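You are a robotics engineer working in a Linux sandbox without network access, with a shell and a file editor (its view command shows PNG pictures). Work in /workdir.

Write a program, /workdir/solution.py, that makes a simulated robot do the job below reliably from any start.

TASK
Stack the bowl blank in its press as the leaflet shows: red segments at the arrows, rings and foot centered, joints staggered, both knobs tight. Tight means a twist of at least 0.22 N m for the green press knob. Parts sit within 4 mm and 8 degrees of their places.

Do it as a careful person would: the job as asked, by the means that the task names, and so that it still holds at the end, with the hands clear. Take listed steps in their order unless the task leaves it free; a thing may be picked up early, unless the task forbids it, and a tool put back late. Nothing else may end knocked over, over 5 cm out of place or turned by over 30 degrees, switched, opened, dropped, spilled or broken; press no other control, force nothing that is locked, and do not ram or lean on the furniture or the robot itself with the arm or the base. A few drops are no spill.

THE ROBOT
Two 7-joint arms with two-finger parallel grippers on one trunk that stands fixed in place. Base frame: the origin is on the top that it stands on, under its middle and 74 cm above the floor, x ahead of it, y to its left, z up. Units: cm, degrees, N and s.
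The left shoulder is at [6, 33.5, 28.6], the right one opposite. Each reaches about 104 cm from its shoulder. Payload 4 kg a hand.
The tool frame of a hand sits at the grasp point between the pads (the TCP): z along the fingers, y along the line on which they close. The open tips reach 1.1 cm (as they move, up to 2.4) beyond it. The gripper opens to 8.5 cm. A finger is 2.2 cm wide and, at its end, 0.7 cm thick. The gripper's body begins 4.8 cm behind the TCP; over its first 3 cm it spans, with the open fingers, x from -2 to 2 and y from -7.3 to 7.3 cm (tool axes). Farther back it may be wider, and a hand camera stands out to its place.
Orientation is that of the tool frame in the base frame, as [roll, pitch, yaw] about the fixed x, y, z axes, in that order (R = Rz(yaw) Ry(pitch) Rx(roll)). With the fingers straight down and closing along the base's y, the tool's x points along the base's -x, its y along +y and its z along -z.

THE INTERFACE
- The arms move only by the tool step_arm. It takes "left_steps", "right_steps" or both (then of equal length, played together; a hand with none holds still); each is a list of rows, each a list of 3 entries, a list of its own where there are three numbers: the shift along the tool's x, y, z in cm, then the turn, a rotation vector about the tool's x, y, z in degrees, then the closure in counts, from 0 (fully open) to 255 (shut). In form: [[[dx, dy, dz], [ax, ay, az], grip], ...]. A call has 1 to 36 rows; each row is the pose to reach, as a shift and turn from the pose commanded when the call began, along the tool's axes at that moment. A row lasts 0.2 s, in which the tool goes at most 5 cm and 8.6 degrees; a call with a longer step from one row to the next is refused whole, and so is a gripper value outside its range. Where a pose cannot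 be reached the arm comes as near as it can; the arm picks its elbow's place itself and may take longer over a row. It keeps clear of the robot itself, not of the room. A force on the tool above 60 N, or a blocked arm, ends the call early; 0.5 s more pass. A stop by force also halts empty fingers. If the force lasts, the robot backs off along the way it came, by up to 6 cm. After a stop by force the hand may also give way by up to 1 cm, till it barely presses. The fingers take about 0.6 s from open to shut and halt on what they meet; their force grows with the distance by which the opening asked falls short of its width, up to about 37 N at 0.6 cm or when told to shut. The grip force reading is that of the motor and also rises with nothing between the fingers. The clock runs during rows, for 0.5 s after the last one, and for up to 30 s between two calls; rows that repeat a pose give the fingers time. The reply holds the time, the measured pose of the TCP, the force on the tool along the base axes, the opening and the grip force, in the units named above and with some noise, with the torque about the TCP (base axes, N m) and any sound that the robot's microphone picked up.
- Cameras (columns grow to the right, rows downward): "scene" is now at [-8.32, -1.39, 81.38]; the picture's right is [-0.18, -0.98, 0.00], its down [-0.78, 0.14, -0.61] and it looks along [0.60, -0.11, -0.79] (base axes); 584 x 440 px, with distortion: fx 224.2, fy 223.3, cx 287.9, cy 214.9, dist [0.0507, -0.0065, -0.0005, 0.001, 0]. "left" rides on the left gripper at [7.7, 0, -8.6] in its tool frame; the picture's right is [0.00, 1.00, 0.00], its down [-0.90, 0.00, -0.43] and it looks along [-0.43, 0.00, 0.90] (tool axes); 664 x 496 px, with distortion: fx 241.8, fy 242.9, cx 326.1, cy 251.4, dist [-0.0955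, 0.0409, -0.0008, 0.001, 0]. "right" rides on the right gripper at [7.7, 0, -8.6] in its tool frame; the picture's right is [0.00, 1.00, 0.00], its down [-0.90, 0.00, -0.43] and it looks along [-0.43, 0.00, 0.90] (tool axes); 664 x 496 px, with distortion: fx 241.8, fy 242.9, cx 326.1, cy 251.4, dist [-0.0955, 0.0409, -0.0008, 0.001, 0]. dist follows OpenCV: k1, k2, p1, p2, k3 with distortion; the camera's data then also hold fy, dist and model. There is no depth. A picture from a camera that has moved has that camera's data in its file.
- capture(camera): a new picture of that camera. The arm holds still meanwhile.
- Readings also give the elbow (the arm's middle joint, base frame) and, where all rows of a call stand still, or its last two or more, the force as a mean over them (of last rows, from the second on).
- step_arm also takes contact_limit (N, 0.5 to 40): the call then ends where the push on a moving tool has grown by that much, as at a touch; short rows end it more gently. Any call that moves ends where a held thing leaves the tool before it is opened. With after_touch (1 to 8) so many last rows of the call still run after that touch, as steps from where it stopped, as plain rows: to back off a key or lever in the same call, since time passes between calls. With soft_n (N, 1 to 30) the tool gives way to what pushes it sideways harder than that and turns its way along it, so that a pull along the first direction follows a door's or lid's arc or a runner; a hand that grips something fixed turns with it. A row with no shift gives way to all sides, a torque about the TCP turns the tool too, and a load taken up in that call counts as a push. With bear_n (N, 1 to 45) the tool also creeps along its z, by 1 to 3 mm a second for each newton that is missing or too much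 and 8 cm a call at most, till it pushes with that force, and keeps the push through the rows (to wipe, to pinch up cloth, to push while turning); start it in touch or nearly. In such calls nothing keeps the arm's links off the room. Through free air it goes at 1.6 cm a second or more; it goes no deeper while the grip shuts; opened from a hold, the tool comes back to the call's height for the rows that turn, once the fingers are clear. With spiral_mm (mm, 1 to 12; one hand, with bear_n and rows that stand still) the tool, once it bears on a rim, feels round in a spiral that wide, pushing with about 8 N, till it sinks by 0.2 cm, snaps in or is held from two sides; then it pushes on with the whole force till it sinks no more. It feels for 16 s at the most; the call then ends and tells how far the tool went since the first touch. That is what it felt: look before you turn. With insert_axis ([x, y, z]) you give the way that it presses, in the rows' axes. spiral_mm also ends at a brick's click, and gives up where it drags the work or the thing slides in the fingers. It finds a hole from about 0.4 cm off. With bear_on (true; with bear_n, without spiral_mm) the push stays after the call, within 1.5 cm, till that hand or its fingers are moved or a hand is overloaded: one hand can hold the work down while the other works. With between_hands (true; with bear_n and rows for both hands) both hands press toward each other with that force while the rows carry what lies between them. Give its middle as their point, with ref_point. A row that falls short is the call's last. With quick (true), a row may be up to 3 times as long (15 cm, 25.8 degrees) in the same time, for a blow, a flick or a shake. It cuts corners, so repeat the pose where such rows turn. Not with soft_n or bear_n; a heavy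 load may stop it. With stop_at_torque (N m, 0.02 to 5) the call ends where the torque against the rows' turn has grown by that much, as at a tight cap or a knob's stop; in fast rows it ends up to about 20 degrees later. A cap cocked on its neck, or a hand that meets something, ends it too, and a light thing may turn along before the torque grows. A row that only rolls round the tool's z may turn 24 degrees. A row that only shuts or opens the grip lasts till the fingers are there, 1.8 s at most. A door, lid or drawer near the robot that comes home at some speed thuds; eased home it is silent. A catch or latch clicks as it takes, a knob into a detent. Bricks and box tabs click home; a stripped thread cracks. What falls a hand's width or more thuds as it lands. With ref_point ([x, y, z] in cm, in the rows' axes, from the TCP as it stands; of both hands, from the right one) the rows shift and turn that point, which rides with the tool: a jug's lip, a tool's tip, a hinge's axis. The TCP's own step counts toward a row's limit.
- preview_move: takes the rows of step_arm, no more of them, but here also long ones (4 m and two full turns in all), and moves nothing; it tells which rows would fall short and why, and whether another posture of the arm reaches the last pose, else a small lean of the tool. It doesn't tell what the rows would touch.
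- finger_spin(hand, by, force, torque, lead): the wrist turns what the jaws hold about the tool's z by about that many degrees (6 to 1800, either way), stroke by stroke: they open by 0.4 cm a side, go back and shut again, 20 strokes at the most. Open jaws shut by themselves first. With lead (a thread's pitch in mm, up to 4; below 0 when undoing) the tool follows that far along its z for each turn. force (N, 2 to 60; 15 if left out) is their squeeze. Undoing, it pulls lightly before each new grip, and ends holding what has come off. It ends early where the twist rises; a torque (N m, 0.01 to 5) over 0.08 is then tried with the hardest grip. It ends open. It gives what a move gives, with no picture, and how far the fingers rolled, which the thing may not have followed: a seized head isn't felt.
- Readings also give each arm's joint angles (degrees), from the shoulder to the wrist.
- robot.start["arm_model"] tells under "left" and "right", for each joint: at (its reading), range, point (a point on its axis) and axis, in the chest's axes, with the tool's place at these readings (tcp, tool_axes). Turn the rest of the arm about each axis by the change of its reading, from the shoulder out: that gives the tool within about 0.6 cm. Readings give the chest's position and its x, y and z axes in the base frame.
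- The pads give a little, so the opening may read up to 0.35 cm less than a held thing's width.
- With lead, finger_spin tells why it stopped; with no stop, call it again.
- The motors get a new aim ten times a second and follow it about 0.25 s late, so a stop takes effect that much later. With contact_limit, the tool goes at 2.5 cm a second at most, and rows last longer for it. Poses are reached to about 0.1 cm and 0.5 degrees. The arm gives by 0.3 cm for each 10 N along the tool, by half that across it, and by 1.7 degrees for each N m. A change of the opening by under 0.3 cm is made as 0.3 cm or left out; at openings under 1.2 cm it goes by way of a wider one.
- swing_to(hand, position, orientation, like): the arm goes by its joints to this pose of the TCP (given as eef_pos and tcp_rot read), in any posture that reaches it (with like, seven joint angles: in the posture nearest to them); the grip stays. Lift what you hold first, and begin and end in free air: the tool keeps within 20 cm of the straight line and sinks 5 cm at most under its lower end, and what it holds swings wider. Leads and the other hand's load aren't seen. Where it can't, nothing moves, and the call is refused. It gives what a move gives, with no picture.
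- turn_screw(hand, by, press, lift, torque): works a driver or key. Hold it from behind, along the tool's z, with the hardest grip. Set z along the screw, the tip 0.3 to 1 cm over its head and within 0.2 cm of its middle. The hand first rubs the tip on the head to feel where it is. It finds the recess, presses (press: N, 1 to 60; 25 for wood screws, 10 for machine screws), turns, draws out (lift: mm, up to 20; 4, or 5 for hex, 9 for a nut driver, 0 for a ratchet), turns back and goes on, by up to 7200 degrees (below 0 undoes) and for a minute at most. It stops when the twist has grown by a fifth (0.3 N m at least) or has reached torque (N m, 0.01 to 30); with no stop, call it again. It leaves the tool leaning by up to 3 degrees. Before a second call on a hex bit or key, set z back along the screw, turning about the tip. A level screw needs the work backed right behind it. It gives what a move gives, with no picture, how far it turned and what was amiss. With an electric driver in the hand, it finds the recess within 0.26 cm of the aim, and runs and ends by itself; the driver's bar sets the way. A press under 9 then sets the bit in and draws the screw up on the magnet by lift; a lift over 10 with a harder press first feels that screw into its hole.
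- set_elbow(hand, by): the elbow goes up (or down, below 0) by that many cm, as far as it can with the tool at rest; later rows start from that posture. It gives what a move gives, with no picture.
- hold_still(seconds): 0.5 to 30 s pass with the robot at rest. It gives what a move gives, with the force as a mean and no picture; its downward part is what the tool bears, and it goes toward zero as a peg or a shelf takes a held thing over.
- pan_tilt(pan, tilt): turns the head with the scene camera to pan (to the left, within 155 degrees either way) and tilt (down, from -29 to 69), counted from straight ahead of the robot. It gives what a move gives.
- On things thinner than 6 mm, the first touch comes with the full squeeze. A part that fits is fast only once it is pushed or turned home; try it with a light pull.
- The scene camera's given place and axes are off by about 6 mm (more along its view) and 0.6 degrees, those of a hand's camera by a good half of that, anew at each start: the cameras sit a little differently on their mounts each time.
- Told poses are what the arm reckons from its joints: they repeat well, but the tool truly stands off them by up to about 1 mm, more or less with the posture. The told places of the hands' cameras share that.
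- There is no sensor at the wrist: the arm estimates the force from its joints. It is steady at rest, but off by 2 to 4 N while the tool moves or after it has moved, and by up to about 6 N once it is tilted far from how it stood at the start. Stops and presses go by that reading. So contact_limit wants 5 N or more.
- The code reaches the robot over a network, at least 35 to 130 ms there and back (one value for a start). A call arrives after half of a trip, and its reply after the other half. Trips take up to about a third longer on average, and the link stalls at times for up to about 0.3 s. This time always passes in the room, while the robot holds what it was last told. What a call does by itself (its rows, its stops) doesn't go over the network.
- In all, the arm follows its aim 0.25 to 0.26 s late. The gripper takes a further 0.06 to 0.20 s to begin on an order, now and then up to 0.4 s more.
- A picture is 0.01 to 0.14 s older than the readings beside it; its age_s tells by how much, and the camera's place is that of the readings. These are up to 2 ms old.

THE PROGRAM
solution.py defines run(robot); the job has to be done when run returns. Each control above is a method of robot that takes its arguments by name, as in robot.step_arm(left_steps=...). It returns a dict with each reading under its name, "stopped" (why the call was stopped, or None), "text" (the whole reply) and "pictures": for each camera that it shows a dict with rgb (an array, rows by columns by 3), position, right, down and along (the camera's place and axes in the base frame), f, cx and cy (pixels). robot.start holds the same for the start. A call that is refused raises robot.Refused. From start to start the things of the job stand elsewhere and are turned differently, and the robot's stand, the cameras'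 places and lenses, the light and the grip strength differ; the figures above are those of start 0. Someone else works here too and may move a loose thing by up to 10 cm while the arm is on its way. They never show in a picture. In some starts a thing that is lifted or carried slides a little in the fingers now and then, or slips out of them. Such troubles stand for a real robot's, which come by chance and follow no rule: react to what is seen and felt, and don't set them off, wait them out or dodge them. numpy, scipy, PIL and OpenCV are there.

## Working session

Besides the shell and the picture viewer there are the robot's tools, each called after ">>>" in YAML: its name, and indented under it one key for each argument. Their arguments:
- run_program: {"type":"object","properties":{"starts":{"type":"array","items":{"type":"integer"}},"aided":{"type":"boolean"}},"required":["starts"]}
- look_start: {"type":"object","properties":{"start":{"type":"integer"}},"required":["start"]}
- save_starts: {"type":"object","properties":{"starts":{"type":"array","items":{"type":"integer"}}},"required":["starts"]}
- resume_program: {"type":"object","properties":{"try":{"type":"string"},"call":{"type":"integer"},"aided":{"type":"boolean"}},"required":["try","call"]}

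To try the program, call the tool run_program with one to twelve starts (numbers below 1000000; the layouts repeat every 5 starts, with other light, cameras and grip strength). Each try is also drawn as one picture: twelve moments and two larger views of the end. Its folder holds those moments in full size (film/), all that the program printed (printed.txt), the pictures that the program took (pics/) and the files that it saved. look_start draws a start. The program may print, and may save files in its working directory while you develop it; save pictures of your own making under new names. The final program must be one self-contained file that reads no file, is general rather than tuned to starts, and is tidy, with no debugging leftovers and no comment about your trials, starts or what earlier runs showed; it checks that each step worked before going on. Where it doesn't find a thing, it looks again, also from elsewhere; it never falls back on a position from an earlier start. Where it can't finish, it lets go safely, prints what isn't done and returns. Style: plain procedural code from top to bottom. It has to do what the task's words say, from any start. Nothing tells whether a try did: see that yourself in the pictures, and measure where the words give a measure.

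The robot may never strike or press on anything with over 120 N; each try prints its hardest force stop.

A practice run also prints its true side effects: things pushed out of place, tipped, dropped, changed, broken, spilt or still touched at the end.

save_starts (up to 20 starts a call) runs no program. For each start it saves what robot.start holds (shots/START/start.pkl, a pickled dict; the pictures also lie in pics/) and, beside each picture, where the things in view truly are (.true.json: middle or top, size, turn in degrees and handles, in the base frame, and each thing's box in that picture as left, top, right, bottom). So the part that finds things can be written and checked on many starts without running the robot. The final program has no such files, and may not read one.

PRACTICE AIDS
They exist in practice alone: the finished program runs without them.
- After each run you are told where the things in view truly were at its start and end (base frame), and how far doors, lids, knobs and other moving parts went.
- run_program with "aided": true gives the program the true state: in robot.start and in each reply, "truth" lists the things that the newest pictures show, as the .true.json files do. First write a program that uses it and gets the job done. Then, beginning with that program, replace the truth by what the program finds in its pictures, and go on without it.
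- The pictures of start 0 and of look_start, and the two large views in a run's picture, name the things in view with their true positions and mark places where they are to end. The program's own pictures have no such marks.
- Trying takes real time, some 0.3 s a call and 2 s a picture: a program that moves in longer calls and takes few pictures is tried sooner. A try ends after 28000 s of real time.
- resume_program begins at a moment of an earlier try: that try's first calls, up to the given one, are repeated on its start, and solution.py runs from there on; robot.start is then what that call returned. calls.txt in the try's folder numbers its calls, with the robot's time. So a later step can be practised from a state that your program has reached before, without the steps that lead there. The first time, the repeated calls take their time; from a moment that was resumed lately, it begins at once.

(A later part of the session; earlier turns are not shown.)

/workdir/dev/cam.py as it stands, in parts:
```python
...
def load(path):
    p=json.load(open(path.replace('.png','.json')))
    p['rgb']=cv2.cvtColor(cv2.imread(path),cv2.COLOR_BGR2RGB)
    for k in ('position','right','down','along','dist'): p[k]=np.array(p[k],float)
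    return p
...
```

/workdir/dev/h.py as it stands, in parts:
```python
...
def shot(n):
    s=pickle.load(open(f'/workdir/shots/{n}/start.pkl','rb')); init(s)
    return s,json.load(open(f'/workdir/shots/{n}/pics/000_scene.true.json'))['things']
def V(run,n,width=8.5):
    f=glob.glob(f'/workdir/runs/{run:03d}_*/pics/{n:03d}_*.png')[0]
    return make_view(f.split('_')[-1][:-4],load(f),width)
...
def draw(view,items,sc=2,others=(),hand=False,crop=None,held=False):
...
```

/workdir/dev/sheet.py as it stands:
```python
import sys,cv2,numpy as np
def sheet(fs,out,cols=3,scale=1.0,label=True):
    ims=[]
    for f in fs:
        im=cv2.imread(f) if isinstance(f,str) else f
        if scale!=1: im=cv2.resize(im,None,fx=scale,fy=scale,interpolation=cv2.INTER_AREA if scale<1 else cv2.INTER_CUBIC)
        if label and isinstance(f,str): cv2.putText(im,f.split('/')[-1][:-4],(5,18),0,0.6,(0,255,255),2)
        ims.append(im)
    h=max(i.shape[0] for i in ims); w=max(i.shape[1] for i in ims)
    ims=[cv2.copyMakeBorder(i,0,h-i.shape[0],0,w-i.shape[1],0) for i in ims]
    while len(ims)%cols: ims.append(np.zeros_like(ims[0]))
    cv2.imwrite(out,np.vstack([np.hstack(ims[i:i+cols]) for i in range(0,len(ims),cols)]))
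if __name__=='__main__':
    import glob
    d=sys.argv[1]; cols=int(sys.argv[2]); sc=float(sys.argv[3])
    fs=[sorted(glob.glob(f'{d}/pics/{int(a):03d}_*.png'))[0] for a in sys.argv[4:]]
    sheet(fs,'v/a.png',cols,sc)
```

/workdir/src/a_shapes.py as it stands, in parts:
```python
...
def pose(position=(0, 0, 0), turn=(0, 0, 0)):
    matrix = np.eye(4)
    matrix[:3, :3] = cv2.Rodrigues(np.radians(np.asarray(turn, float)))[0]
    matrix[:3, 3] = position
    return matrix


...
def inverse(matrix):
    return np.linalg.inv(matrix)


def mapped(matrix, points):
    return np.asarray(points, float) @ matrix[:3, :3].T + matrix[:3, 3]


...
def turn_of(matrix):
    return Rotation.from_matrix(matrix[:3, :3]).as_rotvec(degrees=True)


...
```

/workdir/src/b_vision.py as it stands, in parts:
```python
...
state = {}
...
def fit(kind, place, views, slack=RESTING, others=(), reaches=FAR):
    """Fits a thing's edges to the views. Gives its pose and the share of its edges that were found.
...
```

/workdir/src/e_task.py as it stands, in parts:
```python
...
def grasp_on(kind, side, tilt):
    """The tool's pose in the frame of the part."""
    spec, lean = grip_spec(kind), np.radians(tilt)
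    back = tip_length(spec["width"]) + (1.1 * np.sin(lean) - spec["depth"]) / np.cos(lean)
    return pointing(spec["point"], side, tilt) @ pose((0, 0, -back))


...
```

```bash
cd /workdir; cut -c1-230 runs/015_start0/log.txt | grep -v "offset\|look left\|  move"; grep "  move" runs/015_start0/log.txt | sed -n 12,36p | cut -c1-200
```

```text
[346 596s] left hand would fall short: row 10, 11 (row 10: joint 6, 7 at its end (1 is at the shoulder); short by 0.1 cm and 13.0 degrees; another posture of the arm reaches the last pose)
[347 596s] PLAN knob (13.20 -13.60 0.90 | yaw 45.0 lean 0.0) seat (-11.50 0.00 12.90 | yaw 0.0 lean 0.0) ('left', 0, 0) cost 0.0 1.1
[349 601s] PLAN knob (7.70 -19.10 0.90 | yaw 45.0 lean 0.0) seat (-11.50 0.00 12.90 | yaw 0.0 lean 0.0) ('left', 0, 0) cost 0.0 1.1
[351 603s] pick knob (7.71 -19.25 0.91 | yaw 45.4 lean 0.0) 0.94 moved [ 0.01 -0.15  0.01]
[356 610s] held knob (33.37 -4.87 17.06 | yaw 47.8 lean 0.2) 0.86 change [ 0.03 -0.06  0.01] [-0.02  0.06 -0.11]
[356 610s] press (41.10 3.68 -0.08 | yaw 47.8 lean 0.0) 1.00
[358 612s] NOTE firm fit knob 0.8
[358 612s] held knob (33.46 -4.82 14.89 | yaw 47.6 lean 0.7) 0.83 change [ 0.09 -0.02  0.1 ] [-0.25 -0.43 -0.17]
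[358 612s] press (41.09 3.61 -0.06 | yaw 47.8 lean 0.0) 1.00
[360 615s] knob touch -0.44
[362 621s] knob pull 0.00
[365 624s] press (40.85 3.61 -0.08 | yaw 47.3 lean 0.2) 0.94
[365 624s] knob seen (-11.49 -0.01 13.68 | yaw 20.3 lean 0.1) 0.97
[367 628s]   elbow left 9.554734910509907 [11.2 10.7 63.9] [ 0.22 -0.07 -0.33] 
[380 649s]   elbow left 6.966596476242806 [10.69 10.4  63.7 ] [ 0.05  0.02 -0.17] 
[398 679s]   elbow left 7.7569412653010374 [10.6  10.19 63.59] [ 0.03 -0.01 -0.03] 
[414 704s] press (40.84 3.61 -0.08 | yaw 47.5 lean 0.0) 0.67
[414 704s] knob seen (-11.44 0.00 13.26 | yaw 58.4 lean 0.2) 0.91
[417 709s]   elbow left 7.611277214726968 [10.8  10.38 63.7 ] [ 0.01 -0.01  0.  ] 
[435 740s]   elbow left 7.5664519919237065 [10.71 10.39 63.81] [-0.03 -0.01 -0.02] 
[451 764s] press (40.79 3.63 -0.06 | yaw 47.2 lean 0.0) 0.74
[451 764s] knob seen (-11.48 0.03 12.92 | yaw -3.2 lean 0.2) 0.93
[454 766s] press (40.77 3.61 -0.09 | yaw 47.2 lean 0.0) 0.85
[454 766s] PLACED knob 0.95 error [-0.01  0.02 -0.02] [ 0.19  0.59 -3.4 ]
[455 766s]   preview left hand would fall short: row 8, 9 (row 8: joint 6, 7 at its end (1 is at the shoulder); short by 34.7 cm and 0.0 degrees; another posture of the arm reaches the last pose)
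[457 766s] PLAN knob (13.20 -13.60 0.90 | yaw 165.0 lean 0.0) seat (11.50 0.00 12.90 | yaw 60.0 lean 0.0) ('left', 0, 0) cost 0.1 2.9
[459 772s]   elbow left 9.192402259375847 [19.91  9.19 60.41] [ 0.05  0.   -0.01] 
[460 772s] pick knob (13.26 -13.55 0.91 | yaw 164.7 lean 0.0) 0.80 moved [0.06 0.05 0.01]
[466 788s] NOTE firm fit knob 0.323943661971831
[466 788s] held knob (48.60 12.03 16.98 | yaw 107.2 lean 1.6) 0.46 change [-0.08  0.01 -0.12] [-0.09 -1.67 -0.01]
[363 622s]   move l [33.23 -4.79 17.37] h-112 err [ 0.  0.  0. -0. -0.  0.] F [-7.9  1.3  5.2] w 3.8 j [ 47.  29. -10.  94.   7.  57.  52.] el 65.39   
[364 624s]   move l [33.23 -4.79 17.37] h-112 err [ 0.    0.    0.01 -0.   -0.    0.  ] F [-1.5 -3.1 -2.4] w 5.16 j [ 47.  29. -10.  94.   7.  57.  52.] el 65.39   
[366 626s]   move l [33.23 -4.79 17.37] h8 err [ 0.18 -0.12 -0.3   0.16  0.21  0.32] F [-3.6 -1.6 -1.2] w 5.16 j [ 97.  49.  77.  96. -49.  76. -18.] el 55.7   
[368 629s]   move l [33.04 -4.82 17.51] h8 err [ 0.14 -0.09 -0.28  0.37  0.25  0.22] F [-0.2 -1.2 -5.1] w 5.16 j [ 79.  32.  38.  95. -22.  61. -42.] el 63.9 {'contact_limit': 12}  
[369 631s]   move l [33.11 -4.86 17.37] h8 err [ 0.07  0.02 -0.13  0.07  0.21  0.11] F [-3.1 -0.3 -1.4] w 3.8 j [ 78.  32.  38.  95. -22.  61. -42.] el 63.89   
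[370 633s]   move l [33.11 -4.86 17.31] h-152 err [ 0.03 -0.12 -0.11 -0.54 -0.31 -0.09] F [-6.4 -2.8 -3. ] w 3.8 j [ 14.  57. -82.  93.  57.  81.  50.] el 52.21 {'stop_at_torque': 0.45}  
[371 634s]   move l [33.11 -4.86 17.31] h-152 err [ 0.15 -0.05 -0.2   0.03  0.1  -0.19] F [-1.6 -1.7 -3.7] w 5.16 j [ 14.  57. -82.  92.  57.  82.  51.] el 52.09   
[372 637s]   move l [33.11 -4.86 17.31] h5 err [ 0.1  -0.01 -0.22 -0.11  0.18  0.21] F [-2.7 -1.4  0. ] w 5.16 j [ 78.  32.  37.  95. -22.  60. -40.] el 64.0   
[373 638s]   move l [33.11 -4.86 17.31] h28 err [ 0.14 -0.06 -0.14  0.08  0.01  0.21] F [-1.9 -0.9 -3.9] w 5.16 j [ 88.  37.  54.  95. -33.  65. -52.] el 61.79   
[374 639s]   move l [33.1  -4.85 17.31] h28 err [ 0.17 -0.06 -0.17 -0.23  0.22  0.01] F [-1.1 -1.8 -2.7] w 5.16 j [ 88.  37.  54.  96. -33.  65. -52.] el 61.91 {'contact_limit': 12}  
[375 640s]   move l [33.16 -4.87 17.26] h28 err [ 0.14 -0.08 -0.09 -0.19  0.01  0.01] F [ 0.6 -5.  -1.7] w 3.8 j [ 88.  37.  54.  96. -33.  65. -52.] el 61.88   
[376 643s]   move l [33.16 -4.87 17.2 ] h-132 err [-0.19 -0.09 -0.1  -0.07 -0.08 -0.19] F [-4.5 -2.2 -0.3] w 3.8 j [ 17.  47. -68.  93.  46.  71.  39.] el 57.59 {'stop_at_torque': 0.45}  
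[377 644s]   move l [33.16 -4.87 17.2 ] h-132 err [-0.2  -0.09 -0.11 -0.07 -0.08 -0.19] F [-1.8 -1.2 -2.5] w 5.16 j [ 17.  47. -67.  93.  46.  71.  39.] el 57.69   
[378 647s]   move l [33.16 -4.87 17.2 ] h25 err [ 0.11 -0.04 -0.05  0.03  0.02  0.41] F [-1.4 -2.5 -3.1] w 5.16 j [ 88.  37.  54.  96. -33.  64. -50.] el 61.9   
[379 648s]   move l [33.16 -4.87 17.2 ] h48 err [ 0.08  0.02 -0.14  0.01 -0.15  0.21] F [-1.3 -0.7 -3.6] w 5.16 j [ 95.  44.  70.  96. -44.  72. -62.] el 58.18   
[381 650s]   move l [33.15 -4.88 17.2 ] h48 err [ 0.07  0.04 -0.17 -0.    0.    0.11] F [-3.3 -1.5 -1.5] w 5.16 j [ 80.  33.  40.  96. -24.  60. -80.] el 63.7 {'contact_limit': 12}  
[382 652s]   move l [33.19 -4.86 17.12] h48 err [-0.02  0.03 -0.08  0.07  0.07  0.05] F [-5.8 -0.7 -0.8] w 3.8 j [ 80.  33.  40.  96. -24.  60. -80.] el 63.68   
[383 654s]   move l [33.19 -4.86 17.06] h-112 err [-0.01 -0.18  0.   -0.41  0.06 -0.25] F [-7.2 -6.  -1. ] w 3.8 j [ 14.  55. -80.  93.  55.  80.  12.] el 52.99 {'stop_at_torque': 0.45}  
[384 656s]   move l [33.19 -4.86 17.06] h-112 err [ 0.   -0.22 -0.04 -0.35 -0.07 -0.35] F [-0.2 -1.8 -2.9] w 5.16 j [ 14.  55. -80.  93.  55.  79.  12.] el 53.11   
[385 658s]   move l [33.19 -4.86 17.06] h8 err [-0.04 -0.07 -0.06 -0.23  0.17  0.15] F [-3.3 -2.3 -2.1] w 5.16 j [ 58.  29.   6.  95.  -4.  56. -59.] el 65.4   
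[386 659s]   move l [33.19 -4.86 17.06] h8 err [ 0.01 -0.05 -0.06 -0.21  0.07 -0.15] F [-3.4 -2.2 -2.5] w 5.16 j [ 58.  29.   6.  95.  -4.  56. -58.] el 65.4 {'contact_limit': 12}  
[387 660s]   move l [33.19 -4.88 17.04] h8 err [ 0.03 -0.09 -0.01 -0.03 -0.04 -0.1 ] F [ 0.  -6.7 -2.7] w 3.8 j [ 58.  29.   6.  95.  -4.  56. -59.] el 65.31   
[388 663s]   move l [33.19 -4.88 16.98] h-152 err [-0.1  -0.01 -0.    0.02  0.06 -0.2 ] F [-4.8 -4.9 -3.6] w 3.8 j [ 14.  55. -79.  93.  55.  79.  52.] el 53.3 {'stop_at_torque': 0.45}  
[389 664s]   move l [33.19 -4.88 16.98] h-152 err [-0.   -0.02 -0.    0.02  0.06  0.  ] F [-2.4 -2.3 -0.9] w 5.16 j [ 14.  55. -79.  93.  55.  79.  52.] el 53.3   
[390 667s]   move l [33.19 -4.88 16.98] h5 err [-0.   -0.05  0.02  0.16  0.08  0.2 ] F [-3.7 -0.8 -1.3] w 5.16 j [ 80.  33.  40.  95. -24.  61. -38.] el 63.71   
```

```bash
cd /workdir && tail -14 runs/015_start0/log.txt | cut -c1-220; ls runs/015_start0/pics | grep png | tail -9; python3 - <<'E'
import cv2,sys,glob
sys.path.insert(0,'dev')
from sheet import sheet
ims=[]
for f in sorted(glob.glob('runs/015_start0/pics/*_left.png'))[-9:]:
    im=cv2.imread(f)[170:400,200:460]
    im=cv2.resize(im,None,fx=2,fy=2,interpolation=cv2.INTER_CUBIC); cv2.putText(im,f[-12:-9],(5,18),0,0.6,(0,255,255),2); ims.append(im)
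sheet([ims[i] for i in (0,1,2,5,7,8)],'v/a.png',3)
E
```

```text
[458 771s]   move l [ 13.2 -13.6   8.7] h165 err [-0.07  0.03  0.04  0.03  0.1  -0.1 ] F [-2.1 -0.8 -3. ] w 5.2 j [ 46.  56. -64.  98.  56.  65.  68.] el 52.71   
[459 772s]   elbow left 9.192402259375847 [19.91  9.19 60.41] [ 0.05  0.   -0.01] 
[460 772s] offset [ 0.06 -0.01 -0.04]
[460 772s] look left 460 5.2
[460 772s] pick knob (13.26 -13.55 0.91 | yaw 164.7 lean 0.0) 0.80 moved [0.06 0.05 0.01]
[461 773s]   move l [ 13.26 -13.55   7.2 ] h165 err [ 0.01 -0.01  0.01  0.03  0.1   0.2 ] F [-2.1 -1.4 -1.6] w 5.2 j [ 62.  43. -30.  99.  28.  46.  90.] el 59.7   
[462 775s]   move l [ 13.26 -13.55   4.8 ] h165 err [ 0.04  0.05 -0.02  0.03  0.1   0.2 ] F [-1.2 -3.  -2.8] w 5.2 j [ 62.  45. -29. 100.  30.  43.  88.] el 58.51 {'contact_limit': 10}  
[463 776s]   move l [ 13.28 -13.52   4.79] h165 err [ 0.02  0.02 -0.03  0.01  0.05  0.1 ] F [-1.2 -3.1 -2.8] w 3.8 j [ 62.  45. -29. 100.  30.  43.  88.] el 58.51   
[464 782s]   move l [ 13.28 -13.52  20.  ] h-32 err [ 0.03  0.    0.   -0.13 -0.01 -0.46] F [-2.  -0.1 -2.1] w 3.8 j [ 84.  27.   4.  91.  -2.  61. -47.] el 65.9   
[465 788s]   move l [48.58 12.05 21.  ] h107 err [ 0.01  0.07  0.   -0.15  0.16 -0.01] F [-1.7 -1.2 -3.8] w 3.8 j [  53.   31.   42.   90.  -22.   67. -113.] el 64.4   
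[466 788s] offset [ 0.06 -0.03 -0.03]
[466 788s] look left 466 3.8
[466 788s] NOTE firm fit knob 0.323943661971831
[466 788s] held knob (48.60 12.03 16.98 | yaw 107.2 lean 1.6) 0.46 change [-0.08  0.01 -0.12] [-0.09 -1.67 -0.01]
394_left.png
399_left.png
401_left.png
408_left.png
460_left.png
498_left.png
501_left.png
507_left.png
514_left.png
```

View /workdir/v/a.png

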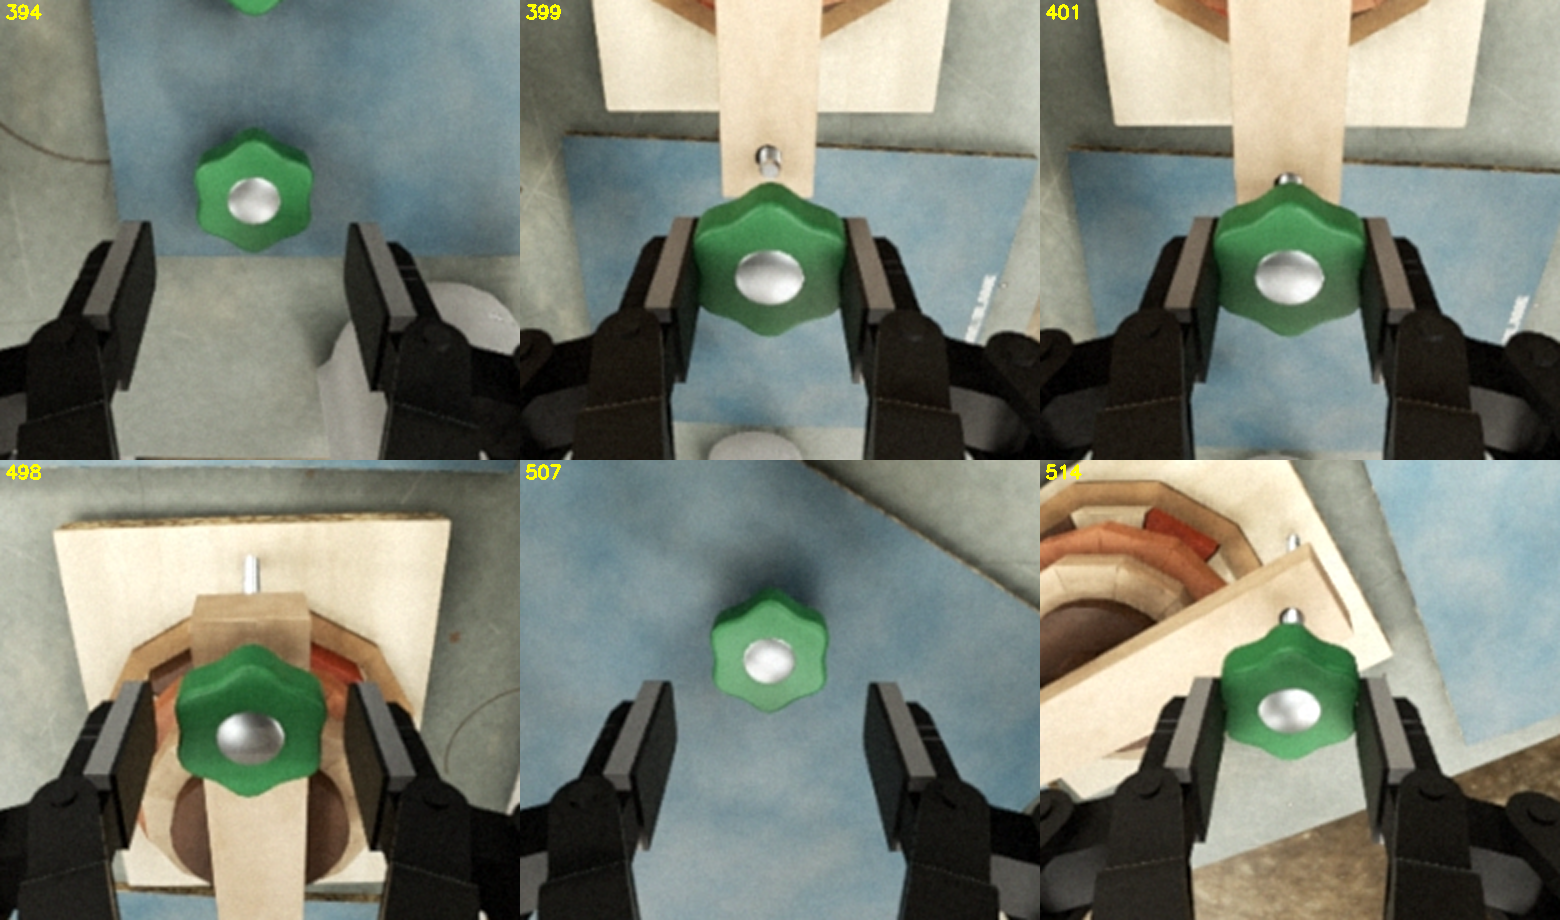

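```bash
cd /workdir/dev && cat > k5.py <<'E'
from h import *
s,_=shot(0)
st=pickle.load(open('/workdir/runs/009_start0/state_344.pkl','rb'))
state['mount']=st['mount']; state['tint']=st['tint']; P=st['press']
ims=[]
for n in (399,401,514):
    v=V(15,n,3.8)
    E=v['tool']@inverse(grasp_on('knob',0,0))
    fits=[fit('knob',E@pose((x,0,z))@pose((0,0,2.5))@pose(turn=(0,p,0))@pose((0,0,-2.5)),[v],np.array([.5,.1,.5,.5,10,1])) for x in (-.5,0,.5) for z in (0,-.4,-.8,-1.2) for p in (-12,0,12)]
    fits.sort(key=lambda f:-f[1])
    for T,sh in fits[:5]:
        c=inverse(E)@T; print(n,'%.2f'%sh,c[:3,3],turn_of(c), 'head',mapped(c,(0,0,2.5))-(0,0,2.5))
    ims.append(cv2.resize(draw(v,[('knob',fits[0][0])],6,crop=15),(500,500)))
sheet(ims,'/workdir/v/a.png',3)
E
python3 k5.py
```

```text
399 0.86 [ 0.16 -0.06  0.13] [-0.1  -0.87 -0.25] head [ 0.13 -0.06  0.13]
399 0.85 [ 0.15 -0.06  0.12] [-0.08 -0.69 -0.25] head [ 0.12 -0.06  0.12]
399 0.83 [ 0.07 -0.06  0.07] [-0.05  0.22 -0.31] head [ 0.08 -0.06  0.07]
399 0.83 [ 0.05 -0.06  0.06] [-0.07  0.43 -0.31] head [ 0.07 -0.06  0.06]
399 0.83 [ 0.04 -0.06  0.04] [-0.07  0.52 -0.32] head [ 0.06 -0.06  0.04]
401 0.84 [ 0.08 -0.06  0.08] [-0.07  0.08 -0.36] head [ 0.08 -0.06  0.08]
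401 0.84 [ 0.11 -0.06  0.1 ] [-0.07 -0.32 -0.33] head [ 0.1  -0.06  0.1 ]
401 0.83 [ 0.04 -0.06  0.05] [-0.08  0.46 -0.35] head [ 0.06 -0.06  0.05]
401 0.83 [ 0.07 -0.06  0.07] [-0.06  0.18 -0.34] head [ 0.07 -0.06  0.07]
401 0.83 [ 0.02 -0.06  0.04] [-0.08  0.6  -0.33] head [ 0.05 -0.06  0.04]
514 0.83 [ 0.47 -0.05 -1.09] [ 0.05 -8.62  0.15] head [ 0.09 -0.05 -1.12]
514 0.82 [ 0.51 -0.05 -1.04] [ 0.03 -8.86  0.1 ] head [ 0.13 -0.05 -1.07]
514 0.81 [ 0.48 -0.04 -1.07] [ 0.05 -8.14 -0.01] head [ 0.12 -0.05 -1.09]
514 0.80 [ 0.48 -0.04 -1.06] [ 0.03 -8.38  0.07] head [ 0.12 -0.05 -1.09]
514 0.73 [ 0.37 -0.05 -1.17] [ 0.05 -7.32  0.08] head [ 0.05 -0.05 -1.19]
```

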